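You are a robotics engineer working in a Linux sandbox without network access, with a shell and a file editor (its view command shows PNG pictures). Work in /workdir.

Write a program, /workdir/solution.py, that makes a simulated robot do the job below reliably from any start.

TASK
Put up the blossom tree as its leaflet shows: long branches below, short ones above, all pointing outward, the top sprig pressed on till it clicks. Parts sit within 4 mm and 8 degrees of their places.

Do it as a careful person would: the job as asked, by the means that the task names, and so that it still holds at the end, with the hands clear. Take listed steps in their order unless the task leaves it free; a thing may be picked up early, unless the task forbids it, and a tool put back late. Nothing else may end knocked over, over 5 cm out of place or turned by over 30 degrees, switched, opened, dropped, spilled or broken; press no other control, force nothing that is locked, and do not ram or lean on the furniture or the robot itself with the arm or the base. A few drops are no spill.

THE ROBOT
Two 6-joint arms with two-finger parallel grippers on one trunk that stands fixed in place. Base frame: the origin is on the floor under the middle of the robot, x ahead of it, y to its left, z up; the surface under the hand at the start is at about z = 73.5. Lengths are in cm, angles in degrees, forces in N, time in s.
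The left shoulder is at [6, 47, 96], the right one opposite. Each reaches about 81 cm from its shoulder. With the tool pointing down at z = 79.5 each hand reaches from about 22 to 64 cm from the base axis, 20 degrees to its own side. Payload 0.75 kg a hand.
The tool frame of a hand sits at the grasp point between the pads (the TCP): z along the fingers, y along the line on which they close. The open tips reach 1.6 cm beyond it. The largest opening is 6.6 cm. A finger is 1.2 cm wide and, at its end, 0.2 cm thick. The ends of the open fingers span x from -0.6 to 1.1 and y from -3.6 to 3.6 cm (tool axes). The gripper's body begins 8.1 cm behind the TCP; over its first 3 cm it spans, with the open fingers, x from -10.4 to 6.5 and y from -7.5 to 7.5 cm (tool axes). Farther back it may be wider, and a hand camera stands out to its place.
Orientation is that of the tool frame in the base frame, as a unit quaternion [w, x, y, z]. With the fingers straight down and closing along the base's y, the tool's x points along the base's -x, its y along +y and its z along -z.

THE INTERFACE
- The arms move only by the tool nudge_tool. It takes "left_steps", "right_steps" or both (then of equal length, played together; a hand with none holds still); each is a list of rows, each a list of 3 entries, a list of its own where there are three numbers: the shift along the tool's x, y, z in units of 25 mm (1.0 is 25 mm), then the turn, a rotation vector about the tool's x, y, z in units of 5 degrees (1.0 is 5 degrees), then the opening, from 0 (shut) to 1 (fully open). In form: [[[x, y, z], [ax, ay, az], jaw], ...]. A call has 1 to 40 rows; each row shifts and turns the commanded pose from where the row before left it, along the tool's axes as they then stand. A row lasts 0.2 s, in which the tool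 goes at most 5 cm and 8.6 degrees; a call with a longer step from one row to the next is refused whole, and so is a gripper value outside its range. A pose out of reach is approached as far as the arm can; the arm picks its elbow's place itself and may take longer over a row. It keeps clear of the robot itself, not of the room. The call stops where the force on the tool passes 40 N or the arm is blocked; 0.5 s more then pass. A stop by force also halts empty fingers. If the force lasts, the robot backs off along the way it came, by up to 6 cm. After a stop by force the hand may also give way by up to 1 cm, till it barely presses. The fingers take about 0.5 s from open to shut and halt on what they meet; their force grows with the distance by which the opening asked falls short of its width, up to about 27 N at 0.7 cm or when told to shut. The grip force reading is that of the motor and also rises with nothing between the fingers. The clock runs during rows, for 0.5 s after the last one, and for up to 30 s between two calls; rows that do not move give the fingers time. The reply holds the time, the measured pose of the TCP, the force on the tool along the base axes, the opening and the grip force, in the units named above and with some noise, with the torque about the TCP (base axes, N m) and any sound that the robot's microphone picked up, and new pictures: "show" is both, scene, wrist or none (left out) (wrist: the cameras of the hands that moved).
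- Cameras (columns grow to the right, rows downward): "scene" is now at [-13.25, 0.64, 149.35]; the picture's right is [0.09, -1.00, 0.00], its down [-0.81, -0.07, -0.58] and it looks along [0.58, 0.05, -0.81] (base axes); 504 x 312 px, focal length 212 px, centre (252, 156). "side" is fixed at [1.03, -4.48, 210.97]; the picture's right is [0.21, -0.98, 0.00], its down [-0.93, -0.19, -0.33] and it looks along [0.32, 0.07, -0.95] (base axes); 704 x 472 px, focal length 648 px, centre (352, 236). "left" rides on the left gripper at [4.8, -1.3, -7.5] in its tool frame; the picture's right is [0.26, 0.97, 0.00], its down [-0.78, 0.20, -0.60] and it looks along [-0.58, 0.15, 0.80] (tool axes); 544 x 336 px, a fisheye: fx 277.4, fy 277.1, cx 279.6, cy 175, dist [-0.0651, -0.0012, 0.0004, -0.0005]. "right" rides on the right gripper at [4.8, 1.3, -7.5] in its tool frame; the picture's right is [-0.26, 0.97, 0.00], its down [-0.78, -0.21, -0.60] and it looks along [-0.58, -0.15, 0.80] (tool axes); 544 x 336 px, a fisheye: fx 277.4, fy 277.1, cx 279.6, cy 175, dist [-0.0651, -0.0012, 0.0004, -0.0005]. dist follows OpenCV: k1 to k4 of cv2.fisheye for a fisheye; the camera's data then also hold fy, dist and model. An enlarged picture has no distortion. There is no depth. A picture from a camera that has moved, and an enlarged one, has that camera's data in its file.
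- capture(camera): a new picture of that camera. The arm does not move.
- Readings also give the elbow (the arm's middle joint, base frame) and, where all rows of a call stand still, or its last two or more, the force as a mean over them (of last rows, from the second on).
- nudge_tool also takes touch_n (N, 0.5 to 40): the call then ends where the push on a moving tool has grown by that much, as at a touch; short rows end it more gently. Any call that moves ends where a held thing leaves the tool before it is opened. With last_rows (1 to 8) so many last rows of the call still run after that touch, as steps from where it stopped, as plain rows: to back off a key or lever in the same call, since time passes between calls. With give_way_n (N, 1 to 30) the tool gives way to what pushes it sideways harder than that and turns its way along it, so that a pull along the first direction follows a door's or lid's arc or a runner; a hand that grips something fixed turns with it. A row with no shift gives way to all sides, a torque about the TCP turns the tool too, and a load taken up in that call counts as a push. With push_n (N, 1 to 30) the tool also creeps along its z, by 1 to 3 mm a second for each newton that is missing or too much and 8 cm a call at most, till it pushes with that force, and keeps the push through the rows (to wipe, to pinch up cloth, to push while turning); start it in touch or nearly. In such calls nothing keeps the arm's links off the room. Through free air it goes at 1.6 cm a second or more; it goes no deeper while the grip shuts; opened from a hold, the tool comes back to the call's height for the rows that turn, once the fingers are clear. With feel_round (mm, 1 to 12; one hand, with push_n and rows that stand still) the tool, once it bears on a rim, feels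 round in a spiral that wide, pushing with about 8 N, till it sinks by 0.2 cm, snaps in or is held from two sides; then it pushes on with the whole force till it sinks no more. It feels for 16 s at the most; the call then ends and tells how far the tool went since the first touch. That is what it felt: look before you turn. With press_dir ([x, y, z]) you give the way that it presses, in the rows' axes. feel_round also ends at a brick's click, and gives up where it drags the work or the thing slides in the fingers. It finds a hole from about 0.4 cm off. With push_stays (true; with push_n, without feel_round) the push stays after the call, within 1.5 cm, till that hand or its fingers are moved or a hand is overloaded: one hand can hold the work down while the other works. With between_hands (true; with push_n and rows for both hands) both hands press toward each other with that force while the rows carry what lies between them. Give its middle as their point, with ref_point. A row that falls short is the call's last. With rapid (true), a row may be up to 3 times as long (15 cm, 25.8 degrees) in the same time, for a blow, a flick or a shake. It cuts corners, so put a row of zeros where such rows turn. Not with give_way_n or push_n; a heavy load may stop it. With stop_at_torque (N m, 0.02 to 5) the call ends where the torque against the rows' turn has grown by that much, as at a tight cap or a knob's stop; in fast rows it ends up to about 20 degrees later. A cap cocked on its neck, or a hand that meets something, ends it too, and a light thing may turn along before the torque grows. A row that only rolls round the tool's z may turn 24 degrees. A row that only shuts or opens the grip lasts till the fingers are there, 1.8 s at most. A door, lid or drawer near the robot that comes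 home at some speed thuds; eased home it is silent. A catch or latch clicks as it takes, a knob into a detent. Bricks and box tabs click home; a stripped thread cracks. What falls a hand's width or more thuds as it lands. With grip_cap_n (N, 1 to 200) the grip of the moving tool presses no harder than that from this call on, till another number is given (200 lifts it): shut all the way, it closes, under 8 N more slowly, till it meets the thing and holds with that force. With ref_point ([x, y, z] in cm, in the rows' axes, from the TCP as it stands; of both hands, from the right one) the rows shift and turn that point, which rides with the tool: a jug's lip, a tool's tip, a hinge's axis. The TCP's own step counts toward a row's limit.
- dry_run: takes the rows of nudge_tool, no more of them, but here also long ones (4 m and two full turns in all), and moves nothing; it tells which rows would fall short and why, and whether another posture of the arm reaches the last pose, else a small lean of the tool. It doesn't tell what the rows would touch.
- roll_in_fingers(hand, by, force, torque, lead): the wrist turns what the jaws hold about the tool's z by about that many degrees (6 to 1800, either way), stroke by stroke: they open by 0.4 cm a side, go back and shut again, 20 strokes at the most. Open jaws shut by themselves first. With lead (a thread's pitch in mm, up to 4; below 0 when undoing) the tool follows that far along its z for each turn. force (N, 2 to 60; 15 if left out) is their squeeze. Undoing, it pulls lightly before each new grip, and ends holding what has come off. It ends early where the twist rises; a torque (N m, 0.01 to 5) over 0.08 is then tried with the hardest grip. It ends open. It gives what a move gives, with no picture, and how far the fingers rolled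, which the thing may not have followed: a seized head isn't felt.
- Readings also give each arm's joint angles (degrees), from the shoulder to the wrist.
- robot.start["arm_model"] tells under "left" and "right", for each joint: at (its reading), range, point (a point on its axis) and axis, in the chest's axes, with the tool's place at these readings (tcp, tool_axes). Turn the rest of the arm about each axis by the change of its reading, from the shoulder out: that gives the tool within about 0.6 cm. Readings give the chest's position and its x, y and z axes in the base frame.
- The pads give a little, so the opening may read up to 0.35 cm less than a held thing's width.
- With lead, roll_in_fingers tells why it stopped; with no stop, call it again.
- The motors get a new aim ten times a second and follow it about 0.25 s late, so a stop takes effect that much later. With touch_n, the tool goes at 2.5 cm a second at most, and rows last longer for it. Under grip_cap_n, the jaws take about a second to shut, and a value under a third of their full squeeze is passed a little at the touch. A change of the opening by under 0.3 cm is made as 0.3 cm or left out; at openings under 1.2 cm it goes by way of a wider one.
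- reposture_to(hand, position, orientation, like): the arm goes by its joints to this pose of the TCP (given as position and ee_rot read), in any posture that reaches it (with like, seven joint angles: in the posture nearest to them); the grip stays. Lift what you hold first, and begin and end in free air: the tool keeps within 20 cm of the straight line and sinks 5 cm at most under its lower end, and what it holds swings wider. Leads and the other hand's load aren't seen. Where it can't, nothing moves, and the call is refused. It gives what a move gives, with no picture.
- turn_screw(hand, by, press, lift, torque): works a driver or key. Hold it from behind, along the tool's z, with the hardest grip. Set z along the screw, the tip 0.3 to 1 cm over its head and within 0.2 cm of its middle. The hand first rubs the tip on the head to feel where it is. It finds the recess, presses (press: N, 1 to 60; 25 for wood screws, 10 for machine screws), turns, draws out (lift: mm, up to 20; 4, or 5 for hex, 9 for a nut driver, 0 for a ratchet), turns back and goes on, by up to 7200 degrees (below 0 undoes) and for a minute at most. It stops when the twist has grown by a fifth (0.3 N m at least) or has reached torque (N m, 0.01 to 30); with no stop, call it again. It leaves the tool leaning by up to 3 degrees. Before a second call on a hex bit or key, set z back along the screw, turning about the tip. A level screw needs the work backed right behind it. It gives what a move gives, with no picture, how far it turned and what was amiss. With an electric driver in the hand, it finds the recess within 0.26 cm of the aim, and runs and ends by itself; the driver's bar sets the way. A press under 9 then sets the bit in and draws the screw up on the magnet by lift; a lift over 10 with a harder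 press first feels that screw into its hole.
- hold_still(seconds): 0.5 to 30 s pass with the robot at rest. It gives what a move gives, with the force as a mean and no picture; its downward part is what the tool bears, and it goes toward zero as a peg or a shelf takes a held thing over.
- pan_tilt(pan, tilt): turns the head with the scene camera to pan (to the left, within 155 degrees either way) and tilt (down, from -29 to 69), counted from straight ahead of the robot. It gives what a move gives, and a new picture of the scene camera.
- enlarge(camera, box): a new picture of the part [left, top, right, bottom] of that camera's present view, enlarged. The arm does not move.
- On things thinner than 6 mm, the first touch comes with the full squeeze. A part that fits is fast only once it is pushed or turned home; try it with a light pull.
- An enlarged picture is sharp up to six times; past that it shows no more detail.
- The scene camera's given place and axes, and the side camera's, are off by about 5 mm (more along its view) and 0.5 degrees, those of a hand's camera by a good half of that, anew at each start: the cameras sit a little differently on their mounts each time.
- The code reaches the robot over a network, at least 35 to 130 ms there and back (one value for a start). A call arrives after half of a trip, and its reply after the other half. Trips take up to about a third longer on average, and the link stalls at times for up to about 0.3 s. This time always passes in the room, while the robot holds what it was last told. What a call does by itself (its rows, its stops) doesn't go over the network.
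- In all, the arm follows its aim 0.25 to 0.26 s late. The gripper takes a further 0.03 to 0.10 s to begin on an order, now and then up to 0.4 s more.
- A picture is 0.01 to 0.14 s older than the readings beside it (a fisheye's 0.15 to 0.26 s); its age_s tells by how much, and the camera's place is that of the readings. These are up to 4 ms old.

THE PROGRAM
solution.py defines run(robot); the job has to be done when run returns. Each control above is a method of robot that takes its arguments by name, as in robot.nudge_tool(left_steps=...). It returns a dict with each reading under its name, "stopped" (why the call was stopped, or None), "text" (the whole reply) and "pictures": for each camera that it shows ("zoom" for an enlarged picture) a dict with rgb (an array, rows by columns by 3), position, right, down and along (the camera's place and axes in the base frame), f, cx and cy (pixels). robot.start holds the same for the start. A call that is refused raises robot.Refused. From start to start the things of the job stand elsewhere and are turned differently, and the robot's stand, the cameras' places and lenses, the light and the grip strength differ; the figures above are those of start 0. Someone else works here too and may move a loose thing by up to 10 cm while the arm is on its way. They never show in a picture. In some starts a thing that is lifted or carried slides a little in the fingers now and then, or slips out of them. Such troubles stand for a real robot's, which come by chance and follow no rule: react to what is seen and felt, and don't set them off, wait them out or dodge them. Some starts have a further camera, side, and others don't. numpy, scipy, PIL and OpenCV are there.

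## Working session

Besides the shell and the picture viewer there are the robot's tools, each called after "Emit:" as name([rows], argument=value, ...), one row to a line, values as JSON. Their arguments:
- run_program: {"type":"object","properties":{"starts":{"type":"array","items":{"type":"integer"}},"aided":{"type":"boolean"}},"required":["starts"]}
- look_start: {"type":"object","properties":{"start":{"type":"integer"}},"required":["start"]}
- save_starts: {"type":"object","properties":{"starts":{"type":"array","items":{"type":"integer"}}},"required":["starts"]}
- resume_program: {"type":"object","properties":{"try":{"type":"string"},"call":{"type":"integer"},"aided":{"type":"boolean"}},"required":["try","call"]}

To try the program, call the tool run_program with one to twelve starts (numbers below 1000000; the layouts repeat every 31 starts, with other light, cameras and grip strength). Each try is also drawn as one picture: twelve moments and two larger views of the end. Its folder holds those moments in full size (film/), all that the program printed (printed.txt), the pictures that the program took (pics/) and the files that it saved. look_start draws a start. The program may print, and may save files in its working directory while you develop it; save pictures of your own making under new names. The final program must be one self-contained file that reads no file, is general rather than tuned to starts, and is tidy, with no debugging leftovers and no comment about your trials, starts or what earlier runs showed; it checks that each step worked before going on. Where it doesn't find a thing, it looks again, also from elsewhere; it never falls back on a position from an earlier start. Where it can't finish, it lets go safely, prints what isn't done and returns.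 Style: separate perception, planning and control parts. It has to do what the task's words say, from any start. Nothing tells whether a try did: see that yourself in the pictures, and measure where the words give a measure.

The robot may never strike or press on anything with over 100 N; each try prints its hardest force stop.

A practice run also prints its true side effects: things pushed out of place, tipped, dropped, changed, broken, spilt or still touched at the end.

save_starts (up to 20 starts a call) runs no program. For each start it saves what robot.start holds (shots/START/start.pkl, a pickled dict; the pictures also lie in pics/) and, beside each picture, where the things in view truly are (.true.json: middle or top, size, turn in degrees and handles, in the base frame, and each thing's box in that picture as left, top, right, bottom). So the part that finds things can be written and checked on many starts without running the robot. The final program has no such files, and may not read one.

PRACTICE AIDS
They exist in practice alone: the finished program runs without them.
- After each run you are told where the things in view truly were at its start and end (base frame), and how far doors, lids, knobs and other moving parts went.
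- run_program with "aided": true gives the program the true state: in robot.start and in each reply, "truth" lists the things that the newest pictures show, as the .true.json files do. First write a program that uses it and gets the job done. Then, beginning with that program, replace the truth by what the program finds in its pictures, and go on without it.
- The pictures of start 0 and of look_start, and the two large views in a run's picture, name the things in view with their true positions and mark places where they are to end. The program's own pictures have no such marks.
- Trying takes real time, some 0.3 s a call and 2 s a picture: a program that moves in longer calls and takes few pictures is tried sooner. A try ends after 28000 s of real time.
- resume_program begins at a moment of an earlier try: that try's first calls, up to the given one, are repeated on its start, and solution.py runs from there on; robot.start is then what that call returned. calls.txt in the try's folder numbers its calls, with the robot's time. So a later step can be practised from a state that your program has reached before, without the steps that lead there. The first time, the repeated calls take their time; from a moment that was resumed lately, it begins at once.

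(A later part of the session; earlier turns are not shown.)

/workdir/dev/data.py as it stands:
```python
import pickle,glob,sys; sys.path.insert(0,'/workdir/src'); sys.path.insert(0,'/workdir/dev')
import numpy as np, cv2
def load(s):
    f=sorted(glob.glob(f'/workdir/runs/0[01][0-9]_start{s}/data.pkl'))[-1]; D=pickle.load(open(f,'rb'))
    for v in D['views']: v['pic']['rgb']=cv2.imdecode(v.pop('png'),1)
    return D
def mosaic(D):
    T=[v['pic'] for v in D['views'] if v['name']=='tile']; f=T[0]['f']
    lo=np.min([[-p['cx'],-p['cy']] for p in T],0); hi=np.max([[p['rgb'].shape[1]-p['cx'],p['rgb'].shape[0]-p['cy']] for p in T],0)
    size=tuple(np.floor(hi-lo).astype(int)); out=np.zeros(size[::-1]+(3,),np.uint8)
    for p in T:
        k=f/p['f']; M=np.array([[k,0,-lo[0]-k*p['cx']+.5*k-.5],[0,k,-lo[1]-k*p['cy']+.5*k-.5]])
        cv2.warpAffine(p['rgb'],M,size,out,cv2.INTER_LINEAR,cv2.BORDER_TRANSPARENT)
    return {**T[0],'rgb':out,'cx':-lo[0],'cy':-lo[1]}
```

```bash
cd /workdir && cat src/m_skills.py dev/exp1.py dev/probe.py dev/p1.py dev/ed.py dev/py solution.py dev/exp2.py
```

```text
from l_plan import *

PARKED = {hand: inverse(hand, frame([30, 46 * SIDE[hand], 110], [0.2, 0, -1], [-1, 0, 0]))[0] for hand in HANDS}
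LANDMARKS = {"long": [[0, 0, -1.5], [0, 0, -0.5], [0, 0, 0.6], [0, 0, 1.6], [1.7, 0, 1.7], [3.2, 0, 2.0]],
             "short": [[0, 0, -1.5], [0, 0, -0.5], [0, 0, 0.6], [0, 0, 1.6], [1.6, 0, 1.8]],
             "sprig": [[0, 0, 0.2], [0, 0, 1.2], [0, 0, 2.2]],
             "trunk": [[0, 0, 1.0], [0, 0, 16]] + [T[:3, 3] for T in SOCKETS],
             "pot": np.r_[square(5.6, 5.6), [[0, 0, 5.2]]]}
TIPS = {"trunk": [0, 0, 0], "long": [0, 0, -BRANCH_PEG], "short": [0, 0, -BRANCH_PEG], "sprig": [0, 0, 0]}
PUSH = {"trunk": 8.0, "long": 6.0, "short": 6.0, "sprig": 15.0}


class Moves:
    """Moves the arms through the room, and the hands' cameras to where they see."""

    def __init__(self, robot):
        self.room = Room()
        self.arms = {hand: Arm(robot, self.room, hand) for hand in HANDS}
        self.eyes, self.planner, self.widths = Eyes(robot, self.room), Planner(self.room), {}

    def reach(self, hand, opening=0.0):
        room, load, bounds = self.room, self.room.load(hand), None
        span, A = room.belief.span(("joints", hand)), np.zeros((6, len(room.belief.cov)))
        A[:, span] = jacobian(hand, room.posture(hand), room.tool(hand)[:3, 3])
        margin = np.clip(2 * room.belief.doubt(A)[0] - 1.5, 0, 3)
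        if load:
            middle, edge = apply(room.belief.value[load], [load.model.shape.middle]), room.place(room.board)[0, 3] - BOARD_HALF[0]
            load, bounds = carry(room.belief.value[load], load.model.shape.balls), lambda T: apply(T, middle)[..., 0, 0] - edge + SAFE_GAP
        return Reach(hand, room.obstacles(hand), max(opening, room.openings[hand]), load, bounds, margin)

    def in_the_way(self, hand, postures):
        """Whether the other arm stands too near to these postures."""
        room, load = self.room, self.room.load(hand)
        load = load and carry(room.belief.value[load], load.model.shape.balls)
        return Reach(hand, room.limbs([OTHER[hand]]), FULL_OPENING, load).gap(np.array(postures), 5.0).min() < 3

    def route(self, hand, q, opening=0.0):
        arm = self.arms[hand]
        if arm.adrift:
            arm.anchor()
        return self.reach(hand, opening).route(arm.q, q)

    def run(self, hand, path, rest=1):
        arm, loaded = self.arms[hand], self.room.load(hand)
        arm.follow(path, 0.7 if loaded else 1.0, rest, corners=True)
        self.room.belief.loosen(("joints", hand), np.full(6, np.radians(0.05) * min(travel(path[0], path[-1]) / 30, 1)))
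        if apart(arm.tool, forward(hand, path[-1]))[0] > 2 or np.abs(arm.q - path[-1]).max() > 0.3:
            arm.adrift = True
            raise Setback(f"the {hand} arm did not get where it was sent")

    def go(self, hand, q, opening=0.0, also=()):
        """Bring an arm to a posture; the other one is parked first if it stands in the way of it, or of the postures to come."""
        path = None if self.in_the_way(hand, [q, *also]) and not self.room.load(OTHER[hand]) else self.route(hand, q, opening)
        if path is None and not self.room.load(OTHER[hand]):
            self.park(OTHER[hand])
            path = self.route(hand, q, opening)
        if path is None:
            raise Setback(f"the {hand} arm finds no free way")
        self.run(hand, path)

    def park(self, hand):
        if travel(self.arms[hand].q, PARKED[hand]) > 5:
            path = self.route(hand, PARKED[hand])
            if path is None:
                raise Setback(f"the {hand} arm finds no way back")
            self.run(hand, path)

    def clear_the_view(self):
        """Raise both hands from where they start, and swing them aside."""
        for hand, arm in self.arms.items():
            arm.anchor()
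            raised = nearest_posture(hand, shift(z=max(0, 108 - arm.tool[2, 3])) @ arm.tool, arm.q)
            arm.follow([arm.q, raised, PARKED[hand]], corners=True)

    def face(self, hand, points, used, **options):
        """Bring a hand's camera to where it sees the points from a new side, which is added to those used."""
        room, arm = self.room, self.arms[hand]
        reach = self.reach(hand, FULL_OPENING)
        for q in reach.viewpoints(arm.q, points, room.obstacles(hand), used, **options):
            path = self.route(hand, q, FULL_OPENING)
            if path:
                arm.asked = FULL_OPENING if reach.gap(arm.q) > 1 else arm.asked
                self.run(hand, path, rest=2)
                used.append(unit(self.eyes.eye(hand)[:3, 3] - points.mean(0)))
                return True
        return False

    def marks(self, body):
        return apply(self.room.place(body), LANDMARKS[body.model.name])

    def shoot(self, cameras, centre, radius):
        return [view for camera in cameras for view in self.eyes.shoot(camera, centre, radius)]

    def picture(self, cameras, body):
        shape = body.model.shape
        return self.shoot(cameras, self.room.middle(body), 0.5 * (shape.high - shape.low).max() + 2.5)

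    def watch(self, cameras, body):
        return bool(self.eyes.observe(self.picture(cameras, body), body))

    def calibrate(self, hand):
        """Learn an arm's offsets from views of the trunk and the pot; False if it has seen too little of them."""
        room, used, seen = self.room, [], 0
        for _ in range(9):
            body = room.pot if seen == 3 and len(used) < 6 else room.trunk
            if self.face(hand, self.marks(body), used, distance=(22, 30)):
                seen += self.watch([hand], body)
            if seen == 5:
                break
        return seen >= 3

    def inspect(self, hand, body):
        """Two close views of a loose part, or of the place where it was; returns the parts made out there."""
        centre, marks, used, views = self.room.middle(body), self.marks(body), [], []
        for _ in range(2):
            if self.face(hand, marks, used, distance=(17, 24)):
                views += self.shoot([hand], centre, 9)
        if body is self.room.trunk:
            return self.eyes.observe(views, body)
        return self.eyes.find_parts(views, centre) if len(views) == 2 else []


class Skills(Moves):
    """Picks parts up, passes them from hand to hand, and sets them in."""

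    def seize(self, hand, body, grasp):
        """From a little way off, come up to a thing under the camera's eye and shut the fingers on it."""
        room, arm, grasps = self.room, self.arms[hand], grasps_for(body.model)
        G, width, point = grasps.tool[grasp], grasps.width[grasp], grasps.point[grasp]
        arm.grip(width + PLAY)
        room.belief.loosen(body, spread(0.2, 1.5))
        views = self.picture([hand] + [body.hand] * bool(body.hand), body)
        if not self.eyes.observe(views, body) and not self.eyes.present(views, body):
            raise Setback(f"the {body.model.name} is not where it was")
        goal, pads = room.place(body) @ G, apply(inv(G), point)
        if apart(arm.tool, goal @ shift(z=-BACK), pads)[0] > 2:
            raise Setback(f"the {body.model.name} has moved")
        for back, tolerance in ((2.2, 0.15), (0.0, 0.12)):
            arm.slide(goal @ shift(z=-back))
            arm.settle(goal @ shift(z=-back), pads, tolerance, tries=3)
        held = arm.grip(0)
        if held < 0.45 * width or held > width + 0.6:
            arm.grip(width + PLAY)
            self.back_off(hand)
            raise Setback(f"the fingers missed the {body.model.name}")
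        if not body.hand:
            room.belief.value[body] = pose(p=-arm.tool[:3, 1] * apply(inv(arm.tool) @ room.place(body), point)[1]) @ room.place(body)
        room.belief.hand_to(body, hand, room.joints)
        room.belief.loosen(body, spread(0.15, 4), point)
        self.widths[hand] = width

    def back_off(self, hand):
        arm = self.arms[hand]
        arm.slide(arm.tool @ shift(z=-BACK), 1.0)

    def pick(self, hand, body, grasp, q):
        room, arm, grasps = self.room, self.arms[hand], grasps_for(body.model)
        opening = grasps.width[grasp] + PLAY
        arm.asked = opening
        self.go(hand, q, opening, [nearest_posture(hand, room.place(body) @ grasps.tool[grasp], q)])
        self.seize(hand, body, grasp)
        arm.slide(shift(z=LIFT + (body is room.trunk)) @ arm.tool, 0.8, rest=2)
        self.measure(body)

    def measure(self, body):
        """Learn how a part lies in the hand: with that hand's camera, and with the other's if that is not enough."""
        room, hand, used = self.room, body.hand, []
        cameras, seen = [hand, "scene"], False
        for _ in range(4):
            seen = self.watch(cameras, body) or seen
            far, angle = room.belief.doubt(np.eye(len(room.belief.cov))[room.belief.span(body)])
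            if seen and far < 0.25 and angle < 3:
                return
            room.belief.loosen(body, spread(0.15, 5) * (not seen))
            cameras = [OTHER[hand]] * self.face(OTHER[hand], self.marks(body), used, rise=(0, 80)) + [hand, "scene"]
        if not seen:
            raise Setback(f"the {body.model.name} can't be made out in the hand")

    def hand_over(self, body, grasp, offered, poised):
        room, giver, taker = self.room, body.hand, OTHER[body.hand]
        opening = grasps_for(body.model).width[grasp] + PLAY
        self.go(giver, offered)
        self.arms[taker].asked = opening
        self.go(taker, nearest_posture(taker, room.place(body) @ grasps_for(body.model).tool[grasp] @ shift(z=-BACK), poised), opening)
        self.seize(taker, body, grasp)
        self.arms[giver].grip(self.widths[giver] + PLAY)
        self.back_off(giver)
        self.arms[giver].grip(self.widths[giver] + PLAY, rest=1)
        self.watch([giver, taker, "scene"], body)

    def insert(self, body, seat, q):
        """Set a part into its seat, while the other hand's camera looks on."""
        room, hand, host = self.room, body.hand, self.planner.host(body.model)
        arm, depth, tip = self.arms[hand], DEPTH[body.model.name], TIPS[body.model.name]

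        def goal(height):
            return room.place(host) @ seat @ shift(z=height) @ inv(room.belief.value[body])

        def look():
            room.belief.loosen(body, spread(0.1, 1.5))
            room.belief.loosen(host, spread([0.15, 0.15, 0.03], [0.3, 0.3, 1]))
            return self.eyes.observe(self.shoot(cameras, apply(room.place(host) @ seat, tip) + [0, 0, depth + 1], radius), body, host)

        self.go(hand, q, also=[nearest_posture(hand, goal(0), q)])
        mouth = apply(room.place(host) @ seat, tip) + [0, 0, depth]
        used, radius = [unit(self.eyes.eye(hand)[:3, 3] - mouth)], 10 if body is room.trunk else 6.5
        points = mouth + np.outer([-0.8, 0.2, 1.2, 2.2, 3.2][body is room.trunk:], UP)
        cameras = [OTHER[hand]] * self.face(OTHER[hand], points, used, distance=(14, 22), rise=(10, 50)) + [hand, "scene"]
        for height in (depth + 0.7, depth + 0.3):
            if len(look()) < 2:
                raise Setback(f"the {body.model.name} and its seat can't be made out together")
            arm.slide(goal(height), 0.4)
            arm.settle(goal(height), apply(room.belief.value[body], tip), 0.06)
        self.lower(body, host, goal, look)
import sys; sys.path[:0]=['/workdir/dev','/workdir/src']
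from probe import *
traced(Moves,'calibrate','inspect','park','go'); traced(Skills,'pick','measure','hand_over','insert')
class Job(Skills):
    def lower(self,body,host,goal,look):
        room,hand=self.room,body.hand; arm=self.arms[hand]; depth=DEPTH[body.model.name]; tip=TIPS[body.model.name]
        def state(tag):
            d=inv(goal(0)@room.belief.value[body])@room.place(body); log(tag,'tip',apply(d,tip)-tip,'turn',np.degrees(rotvec(d[:3,:3])),'F',arm.reply[hand+'_ft_force'],'w',room.openings[hand])
        state('hover')
        if body.model is SPRIG: save(self,'hover')
        for h in (depth-.6,-.15):
            arm.slide(goal(h),.3,rest=2,free=False); state(f'at {h:.1f}')
        if body.model is SPRIG:
          look(); state('seen')
          for F in (4,8,12,17,22,28):
            arm.follow([arm.q,nearest_posture(hand,goal(0),arm.q)],rest=3,free=False,force=(apply(room.place(body),tip),-F*UP)); state(f'push {F}'); look(); state('seen')
            if 'click' in arm.reply['text']: break
          arm.follow([arm.q,nearest_posture(hand,goal(0),arm.q)],rest=3,free=False); state('eased')
        room.belief.hand_to(body,None,room.joints); arm.grip(self.widths[hand]+PLAY); self.back_off(hand); arm.grip(arm.asked)
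        look(); d=inv(room.place(host)@self.seat)@room.place(body); log('free',d[:3,3],np.degrees(rotvec(d[:3,:3]))); return d
    def step(self,m):
        room,P=self.room,self.planner; seats=P.seats(m); bodies=[room.trunk] if m is TRUNK else [b for b in room.parts if b.model is m]
        ahead=P.outlook(m,seats,bodies if m is TRUNK else []); c=P.best_pick(bodies,ahead); g=grasps_for(m)
        if not c: log('NO PICK'); return
        b,h,k,q=c
        bodies=[x for x in self.inspect(h,b) if x.model is m]; b,h,k,q=P.best_pick(bodies,ahead); log('site',g.site[k],'ahead',ahead[HANDS.index(h)][k])
        self.pick(h,b,k,q)
        for _ in range(4):
            w=self.widths[b.hand]; put=P.best_put(b,seats,w); takes=P.takes(b,ahead,w); log('put',put[:2],'take',takes.min())
            if put[0]<=takes.min()+.5: break
            for k in np.argsort(takes)[:4]:
                mt=P.meeting(b,k,w)
                if mt: break
            log('site',g.site[k]); self.hand_over(b,k,*mt)
        self.seat=put[2]; self.insert(b,put[2],put[3])
        if m is TRUNK: room.planted=True
        else: room.mounted[put[1]]=inv(room.place(room.trunk))@room.place(b); room.forget(b)
def run(robot):
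    J=Job(Spy(robot)); R,E=J.room,J.eyes
    try:
        J.clear_the_view(); v=E.panorama(); E.find_board(v); E.find_pot([v])
        while not R.known(R.trunk): E.find_trunk([v])
        E.find_parts([v])
        for h in HANDS: J.calibrate(h); J.park(h)
        for m in [TRUNK,SPRIG,SHORT,SHORT,LONG,LONG,LONG,LONG,SHORT]:
            save(J,m.name); J.step(m)
    except Exception as e: log(traceback.format_exc()); print(repr(e))
    print('cpu',round(time.process_time()))
# instrumentation for practice runs: log file, overlays, checkpoints
import sys,os,time,pickle,io,traceback
import numpy as np, cv2
import m_skills as K
from m_skills import *
np.set_printoptions(precision=2,suppress=True,linewidth=200)
CENTRE={'long':[5.3,0,2.35],'short':[2.95,-.3,2.2],'sprig':[0,0,3.6],'trunk':[0,0,8.35],'pot':[0,0,2.7]}
S=dict(calls=0,t=0,n=0,truth=None,lengths=None,depth=0,reply=None)
def log(*a):
    with open('log.txt','a') as f: print(f"[{S['calls']} {S['t']:.0f}s]"+' '*S['depth'],*a,file=f)
class Spy:
    def __init__(s,robot): s._r=robot; s.start=robot.start; s.Refused=robot.Refused
    def __getattr__(s,name):
        def call(**k):
            r=getattr(s._r,name)(**k); S['calls']+=1; S['t']=r.get('time_s',S['t'])
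            if r.get('truth'): S['truth']=r['truth']['things'] if isinstance(r['truth'],dict) else r['truth']
            if 'time_s' in r and name!='enlarge': S['reply']=r
            odd=[l for l in r['text'].splitlines() if not l.startswith(('left_','right_','time_s','chest','head','truth')) and name!='enlarge' and name!='pan_tilt']
            if r['stopped'] or any('sound' in l.lower() or 'click' in l or 'thud' in l for l in odd): log('!!',name,r['stopped'],' | '.join(odd)[:300])
            return r
        return call
def draw(v,T,model,im=None,col=(255,0,255)):
    if im is None: im=v.smooth[:,:,::-1].astype(np.uint8).copy()
    X=model.outline(inv(T)[:3,3],3/v.scale)[0]; Y=apply(T,X); Y=Y[Y[:,2]>3]
    for u in v.pixel(Y): cv2.circle(im,(int(round(u[0])),int(round(u[1]))),0,col,-1)
    return im
def overlay(room,views,bodies,good,tag,poses=None):
    ims=[]
    for v in views:
        im=v.smooth[:,:,::-1].astype(np.uint8).copy()
        for b in bodies:
            if room.known(b): draw(v,inv(room.belief.camera(v))@room.belief.place(b,v.joints),b.model,im,(255,0,255) if b in good else (255,255,0))
        ims.append(im if len(views)==1 and v.camera=='scene' else cv2.resize(im,(int(im.shape[1]*440/im.shape[0]),440),interpolation=cv2.INTER_AREA))
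    if ims: os.makedirs('ov',exist_ok=True); cv2.imwrite(f"ov/{S['calls']:04d}_{tag}.jpg",np.hstack(ims),[cv2.IMWRITE_JPEG_QUALITY,88])
def versus(body,T):
    if not S['truth']: return ''
    c=apply(T,CENTRE[body.model.name]); ts=[t for t in S['truth'] if body.model.name in t['name']]
    if not ts: return ''
    t=min(ts,key=lambda t:norm(c-t['centre'])); return f"truth d{c-t['centre']} tilt {tilt_of(T):.1f}|{t['tilt']} yaw {yaw_of(T):.1f}|{t['yaw']}"
_trace=Belief.trace
def trace(self,pairs,guesses,*a):
    out=_trace(self,pairs,guesses,*a)
    if S['lengths'] is None: S['lengths']=' '.join(f"{p[0].camera[0]}:{p[1].model.name[:2]} {l[0]:.0f}/{l[1]:.0f}" for p,l in zip(pairs,out[1]))
    return out
Belief.trace=trace
_observe=Eyes.observe
def observe(self,views,*bodies):
    R=self.room; before=[R.place(b) for b in bodies]; S['lengths']=None; out=_observe(self,views,*bodies)
    if not S.get('quiet'):
        log('obs',S['lengths'],'->',' '.join(f"{b.model.name} {apart(R.place(b),T,b.model.shape.middle)[0]:.2f}cm {apart(R.place(b),T)[1]:.1f}d {versus(b,R.place(b))}" if b in out else f'{b.model.name} LOST' for b,T in zip(bodies,before)))
        overlay(R,views,bodies,out,'_'.join(b.model.name for b in bodies))
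    return out
Eyes.observe=observe
_find=Eyes.find_parts
def find_parts(self,views,*a,**k):
    S['quiet']=True; out=_find(self,views,*a,**k); S['quiet']=False; R=self.room
    log('parts',' '.join(f"{b.model.name[:2]}{R.middle(b).round().astype(int)[:2]}/{tilt_of(R.place(b)):.0f}" for b in (out if a else R.parts)),f'of {len(R.parts)}')
    overlay(R,views,R.parts+([] if a else [R.pot,R.trunk]),out,'parts'); return out
Eyes.find_parts=find_parts
def short(a):
    if isinstance(a,Body): return a.model.name
    if isinstance(a,Model): return a.name
    if isinstance(a,np.ndarray): return str(np.degrees(a).round().astype(int)) if a.shape==(6,) else ''
    return str(a) if isinstance(a,(str,int,float,np.integer)) else ''
def traced(cls,*names):
    for name in names:
        def wrap_(f,name=name):
            def g(self,*a,**k):
                log(name,*[short(x) for x in a]); S['depth']+=1
                try: return f(self,*a,**k)
                finally: S['depth']-=1
            return g
        if hasattr(cls,name): setattr(cls,name,wrap_(getattr(cls,name)))
_settle=Arm.settle
def settle(self,goal,point=(0,0,0),*a,**k):
    e=apart(self.tool,goal,point); n=S['calls']; out=_settle(self,goal,point,*a,**k); log(f"settle {e[0]:.2f} {e[1]:.1f}d -> {out:.2f} {apart(self.tool,goal)[1]:.1f}d in {S['calls']-n}"); return out
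Arm.settle=settle
_grip=Arm.grip
def grip(self,opening,*a,**k):
    out=_grip(self,opening,*a,**k)
    if opening==0: log('shut',self.hand,out,self.reply[self.hand+'_gripper_force'])
    return out
Arm.grip=grip
MODELS={m.name:m for m in (POT,TRUNK,SPRIG,BOARD,LONG,SHORT)}
class P(pickle.Pickler):
    def persistent_id(s,o): return o.name if isinstance(o,Model) else 'robot' if isinstance(o,Spy) else None
def save(job,tag=''):
    for a in job.arms.values(): a.reply={k:v for k,v in a.reply.items() if k!='pictures'}
    job.eyes.lenses={c:{**l,'rgb':np.zeros(l['rgb'].shape[:2]+(0,))} for c,l in job.eyes.lenses.items()}
    os.makedirs('ck',exist_ok=True); P(open(f"ck/{S['calls']}.pkl",'wb')).dump(job); log('checkpoint',tag)
def restore(file,robot=None):
    class U(pickle.Unpickler):
        def persistent_load(s,k): return robot if k=='robot' else MODELS[k]
    S['calls']=int(os.path.basename(file)[:-4]); return U(open(file,'rb')).load()
_command=Arm.command
def command(self,aims,pace=1.0,rest=0):
    b=(self.aim.copy(),self.read.copy(),self.extra.copy(),S['t'])
    try: return _command(self,aims,pace,rest)
    finally:
        with open('cmds.pkl','ab') as f: pickle.dump(dict(hand=self.hand,aims=np.array(aims),aim0=b[0],read0=b[1],extra=b[2],t0=b[3],read=self.read.copy(),t=S['t'],call=S['calls'],rest=rest,by=sys._getframe(1).f_code.co_name,text=self.reply['text'][:self.reply['text'].find('time_s')],force=self.reply[self.hand+'_ft_force']),f)
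Arm.command=command
# kinematic walk-through of the plan on the recorded starts
from vis import *
from l_plan import *
import os,pickle
def surveyed(s):
    f=f'/workdir/dev/room{s}.pkl'
    if not os.path.exists(f):
        D,E,R=offline(s); S=D['S']; E.find_board(S); E.find_pot([S]); E.find_trunk([S]); E.find_parts([S])
        pickle.dump(([(b.model.name,R.place(b)) for b in [R.board,R.pot,R.trunk]+R.parts],R.joints),open(f,'wb'))
    L,q=pickle.load(open(f,'rb')); R=Room(); R.joints=q; R.openings={h:6.6 for h in HANDS}
    for k,(n,T) in enumerate(L):
        b=[R.board,R.pot,R.trunk][k] if k<3 else Body({m.name:m for m in (LONG,SHORT,SPRIG)}[n])
        if k>2: R.parts.append(b)
        R.belief.put(b,T,spread(.1,1))
    return R
if __name__=='__main__':
  for s in map(int,sys.argv[2:]):
    R=surveyed(s); P=Planner(R); t0=time.time(); R.belief.value[R.pot]=shift(x=-float(sys.argv[1]))@R.place(R.pot)
    print('start',s,[round(norm(R.place(R.pot)[:2,3]-SHOULDER[h][:2])) for h in HANDS])
    for m in [TRUNK]+[p[0] for p in PLACES]:
        t=time.time(); seats=P.seats(m); bodies=[R.trunk] if m is TRUNK else [b for b in R.parts if b.model is m]
        if not bodies: print('  none',m.name); continue
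        ahead=P.outlook(m,seats,bodies[:1] if m is TRUNK else []); g=grasps_for(m)
        c=P.best_pick(bodies,ahead)
        if not c: print('  no pick',m.name,[f'{tilt_of(R.place(b)):.0f}' for b in bodies]); R.parts.remove(bodies[0]); continue
        b,h,k,q=c; txt=f'  {m.name} tilt {tilt_of(R.place(b)):.0f} pick {h[0]}{g.site[k]} {P.pick_costs(h,b)[0][k]:.1f} ahead {ahead[HANDS.index(h)][k]:.1f}'
        for _ in range(4):
            b.hand=h; R.belief.value[b]=inv(g.tool[k]); put=P.best_put(b,seats,g.width[k]); takes=P.takes(b,ahead,g.width[k])
            if put[0]<=takes.min()+.5: break
            for k2 in np.argsort(takes)[:4]:
                mt=P.meeting(b,k2,g.width[k])
                if mt: break
                txt+=' (no meeting)'
            h,k=OTHER[h],k2; txt+=f' > {h[0]}{g.site[k]}'+(f' at {forward(h,mt[1])[:3,3].round()}' if mt else '')
        print(txt,f'put {put[1]} {put[0]:.1f} lean {tilt_of(forward(h,put[3])@turn(0,180)):.0f}  {time.time()-t:.1f}s')
        if m is TRUNK: b.hand=None; R.belief.value[b]=R.place(R.pot)@put[2]; R.planted=True
        else: R.forget(b); R.mounted[put[1]]=put[2]
import re
def sub(f,a,b,n=1):
    s=open(f).read(); assert s.count(a)>=1,(f,a); assert n==0 or s.count(a)==n,(f,a,s.count(a)); open(f,'w').write(s.replace(a,b))
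def between(f,a,b,new):
    s=open(f).read(); i=s.index(a); j=s.index(b,i) if b else len(s); open(f,'w').write(s[:i]+new+s[j:])
#!/bin/bash
PYTHONPATH=/workdir/dev:/workdir/src:$PYTHONPATH OMP_NUM_THREADS=1 OPENBLAS_NUM_THREADS=1 exec python "$@"
import sys; sys.path[:0]=['/workdir/dev','/workdir/src']
from exp2 import run
def run(robot):
    for cap in (6,10,14,18,22,26,30,200,20,10):
        r=robot.nudge_tool(right_steps=[[[0,0,0],[0,0,0],0]]*6,grip_cap_n=cap); print(cap,r['right_grip_width'],r['right_gripper_force'],r['time_s'],[l for l in r['text'].splitlines() if 'heard' in l])
    r=robot.nudge_tool(right_steps=[[[0,0,0],[0,0,0],.6]]*6,show='wrist')
```

View /workdir/start0/pics/000_scene.png

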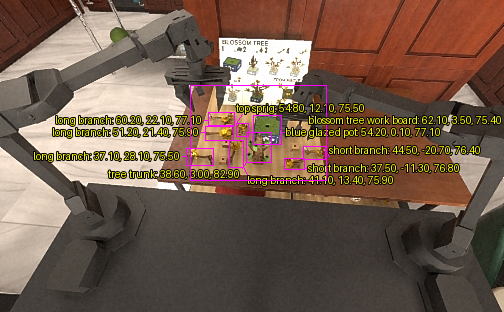

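```bash
cd /workdir && ls runs/012_start18 runs/012_start6 runs/015_start18 && sed -n 1,400p runs/012_start6/log.txt | cut -c1-220 | awk 'NR>40 && NR<150' && cat dev/vis.py dev/p2.py dev/p3.py dev/layouts.py
```

```text
runs/012_start18:
calls.txt
ck
cmds.pkl
film
film.png
log.txt
ov
pics
printed.txt
solution.py

runs/012_start6:
calls.txt
ck
cmds.pkl
film
film.png
log.txt
ov
pics
printed.txt
solution.py

runs/015_start18:
calls.txt
cmds.pkl
film
film.png
printed.txt
solution.py
[72 119s]  free [0.01 0.01 0.03] [-0.04  0.09 -0.25]
[72 119s] checkpoint sprig
[72 119s] inspect right sprig
[76 126s]  parts sp[ 58 -13]/92 of 8
[76 126s] site 0 ahead 0.9365367284069583
[76 126s] pick right sprig 418 [ 34  47  66  -4  53 -14]
[76 126s]  go right [ 34  47  66  -4  53 -14] 3.4000000000000004 
[79 133s]  obs r:sp 12/13 -> sprig 0.03cm 0.2d 
[82 136s]  settle 0.34 0.6d -> 0.09 0.2d in 2
[86 141s]  settle 0.27 0.5d -> 0.20 0.7d in 3
[87 142s]  shut right 1.43 32.9
[88 144s]  measure sprig
[90 144s]   obs r:sp 4/8 s:sp 2/3 -> sprig LOST
[94 153s]   obs l:sp 2/2 r:sp 2/9 s:sp 0/0 -> sprig LOST
[98 158s]   obs l:sp 2/7 r:sp 2/9 s:sp 1/1 -> sprig LOST
[100 158s]   obs r:sp 4/7 s:sp 0/0 -> sprig LOST
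[100 158s] Traceback (most recent call last):
  File "/workdir/dev/exp1.py", line 46, in run
    save(J,m.name); J.step(m)
                    ~~~~~~^^^
  File "/workdir/dev/exp1.py", line 27, in step
    self.pick(h,b,k,q)
    ~~~~~~~~~^^^^^^^^^
  File "/workdir/dev/probe.py", line 70, in g
    try: return f(self,*a,**k)
                ~^^^^^^^^^^^^^
  File "/workdir/src/m_skills.py", line 163, in pick
    self.measure(body)
    ~~~~~~~~~~~~^^^^^^
  File "/workdir/dev/probe.py", line 70, in g
    try: return f(self,*a,**k)
                ~^^^^^^^^^^^^^
  File "/workdir/src/m_skills.py", line 177, in measure
    raise Setback(f"the {body.model.name} can't be made out in the hand")
h_motion.Setback: the sprig can't be made out in the hand

import sys
from data import *
from j_eyes import *
from mont import mont
import time
np.set_printoptions(precision=2,suppress=True,linewidth=170)
CENTRE={'long':[5.3,0,2.35],'short':[2.95,-.3,2.2],'sprig':[0,0,3.6],'trunk':[0,0,8.35],'pot':[0,0,2.7]}
PAL=np.array([[30,70,130],[160,160,160],[0,230,255],[80,230,80],[20,120,60],[200,80,20],[120,180,255],[190,220,235],[60,20,90],[40,40,40],[255,255,255],[255,0,255]],np.float32)
def classes(v): return np.einsum('khw,kc->hwc',v.chance/v.chance.sum(0),PAL).astype(np.uint8)
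def draw(v,T,model,im=None,col=(255,0,255),balls=False):
    if im is None: im=v.smooth[:,:,::-1].astype(np.uint8).copy()
    X=model.outline(inv(T)[:3,3],3/v.scale)[0]; Y=apply(T,X); Y=Y[Y[:,2]>3]
    for u in v.pixel(Y): cv2.circle(im,(int(round(u[0])),int(round(u[1]))),0,col,-1)
    for p in model.shape.pieces:
        if p[3]=='bloom' and balls:
            c=apply(T,p[0][:3,3])
            if c[2]>3: cv2.circle(im,v.pixel(c).round().astype(int).tolist(),int(p[2]*v.f/c[2]),col,1)
    return im
def offline(s):
    D=load(s); E=Eyes.__new__(Eyes); E.room=R=Room(); E.tints={c:[] for c in ('scene',)+HANDS}
    R.joints=D['views'][0]['q']; R.openings=D['views'][0]['open']; D['S']=E.view('scene',mosaic(D),98); D['V']=[v for v in D['views'] if v['cam']!='scene']
    return D,E,R
def mk(E,v):
    E.room.joints=v['q']; return E.view(v['cam'],v['pic'],norm(v['pic']['position']-v['centre']))
def judge(truth,m,T):
    tr=min([x for x in truth if m.name in x['name'] or m.name in('long','short','sprig') and ('branch' in x['name'] or 'sprig' in x['name'])],key=lambda t:norm(apply(T,CENTRE[m.name])-t['centre']))
    e=norm(apply(T,CENTRE[m.name])-tr['centre']); per=dict(pot=4,sprig=2).get(m.name,1)
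    ok=m.name in tr['name'] and abs(tilt_of(T)-tr['tilt'])<10 and abs(wrap(per*np.radians(yaw_of(T)-tr['yaw'])))<.2*per and e<2
    return ok,f"{m.name} {apply(T,CENTRE[m.name])} e{e:.1f} {tilt_of(T):.0f},{yaw_of(T):.0f}|{tr['name'][:5]} {tr['tilt']},{tr['yaw']}"
from p1 import *
for s in map(int,sys.argv[1:]):
    R=surveyed(s); P=Planner(R); R.belief.value[R.trunk]=R.place(R.pot)@TRUNK_SEAT; print('start',s)
    for b in R.parts:
        g=grasps_for(b.model); c=np.array([P.pick_costs(h,b)[0] for h in HANDS]); T=R.place(b)
        if c.min()<1.5: continue
        def n(things): return '/'.join(str(sum(np.isfinite(action_costs(h,R.posture(h),things,approach(T@g.tool),g.width)[0][g.site==k]).sum() for h in HANDS)) for k in range(g.site.max()+1))
        F=R.furniture()
        print(f'  {b.model.name} {R.middle(b).round()} tilt {tilt_of(T):.0f} yaw {yaw_of(T):.0f} best {c.min():.1f} d {min(norm((T[:3,3]-SHOULDER[h])[:2]) for h in HANDS):.0f} free {n([])} floor {n([F[0],F[1]])} +holders {n([F[0],F[1],F[2]])} +leaflet {n(F)} +tree {n(F+R.things(R.parts))} all {n(F+R.things([b]))}')
from p1 import *
for s in (19,13,16):
  R=surveyed(s); P=Planner(R); p=R.place(R.pot); d=unit((SHOULDER['right']-p[:3,3])*[1,1,0])
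  for a,far in ((0,4.2),(-30,4.2),(0,8)):
   for yaw in (0,20,-20)[:1 if a else 3]:
    pot0=pose(p=spin(2,np.radians(a))@d*far)@p@turn(2,yaw); tr=pot0@TRUNK_SEAT
    print(s,a,far,yaw,'first',P.ease(pot0,tr,range(4),[]),'last',P.ease(pot0,tr,range(4),range(4)),'short first',P.ease(pot0,tr,range(4,7),range(4)),'last',P.ease(pot0,tr,range(4,8),range(7)))
import json,glob,numpy as np
def layout(s):
    out={}
    for f in glob.glob(f'/workdir/shots/{s}/pics/*.true.json'):
        d=json.load(open(f)); d=d['things'] if isinstance(d,dict) else d
        for t in d: out[(t['name'],tuple(t.get('centre',t.get('middle',[0]))))]=t
    return list(out.values())
if __name__=='__main__':
    for s in range(20):
        L=layout(s); print(s,[(t['name'][:6],t['centre'][:2],t.get('yaw')) for t in L if any(k in t['name'] for k in('pot','board','leaflet'))])
```

```bash
cd /workdir && dev/py dev/layouts.py | cut -c1-250; ls runs/*.png runs/012_start6/*.png runs/012_start6/*.jpg 2>/dev/null
```

```text
0 [('blue g', [54.2, 0.1], 177.0), ('blosso', [62.1, 3.5], -89.0)]
1 [('blue g', [54.0, -4.1], -107.0), ('blosso', [61.1, -1.7], -92.0)]
2 [('blue g', [53.9, 2.0], -90.0), ('blosso', [59.9, 2.0], -90.0)]
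3 [('blue g', [47.0, 2.4], -12.0), ('blosso', [57.1, 3.1], -92.0)]
4 [('blue g', [56.6, -32.9], -120.0)]
5 [('blue g', [54.2, -8.7], -89.0), ('blosso', [60.2, -8.6], -89.0)]
6 [('blue g', [48.7, -1.5], -92.0), ('blosso', [54.7, -1.7], -92.0), ('blosso', [74.6, -2.3], -92.0)]
7 [('blue g', [49.3, 2.2], -176.0), ('blosso', [56.3, -3.8], -93.0)]
8 [('blue g', [48.8, 1.6], 136.0), ('blosso', [57.7, 1.9], -88.0)]
9 [('blue g', [51.6, 4.8], 95.0), ('blosso', [55.3, -0.4], -87.0), ('blosso', [75.2, 0.6], -87.0)]
10 [('blue g', [54.8, 5.0], -98.0), ('blosso', [55.7, -0.7], -90.0)]
11 [('blue g', [54.2, -9.9], -90.0), ('blosso', [60.2, -9.9], -90.0)]
12 [('blue g', [48.5, 0.8], 91.0), ('blosso', [56.2, -5.7], -90.0), ('blosso', [76.1, -5.5], -90.0)]
13 [('blue g', [60.2, -7.2], -3.0), ('blosso', [59.9, -1.5], -88.0)]
14 [('blue g', [50.6, 6.5], 75.0), ('blosso', [56.0, 3.2], -92.0)]
15 [('blue g', [53.8, -0.9], -90.0), ('blosso', [59.8, -1.0], -90.0)]
16 [('blue g', [61.3, -14.6], -23.0), ('blosso', [60.9, -4.1], -92.0)]
17 [('blue g', [53.7, -4.5], -105.0), ('blosso', [59.9, -1.7], -88.0)]
18 [('blue g', [49.7, -7.2], 30.0), ('blosso', [55.0, -4.9], -89.0)]
19 [('blue g', [63.9, -15.2], 75.0), ('blosso', [62.4, -7.7], -88.0)]
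runs/012_start6/film.png
```

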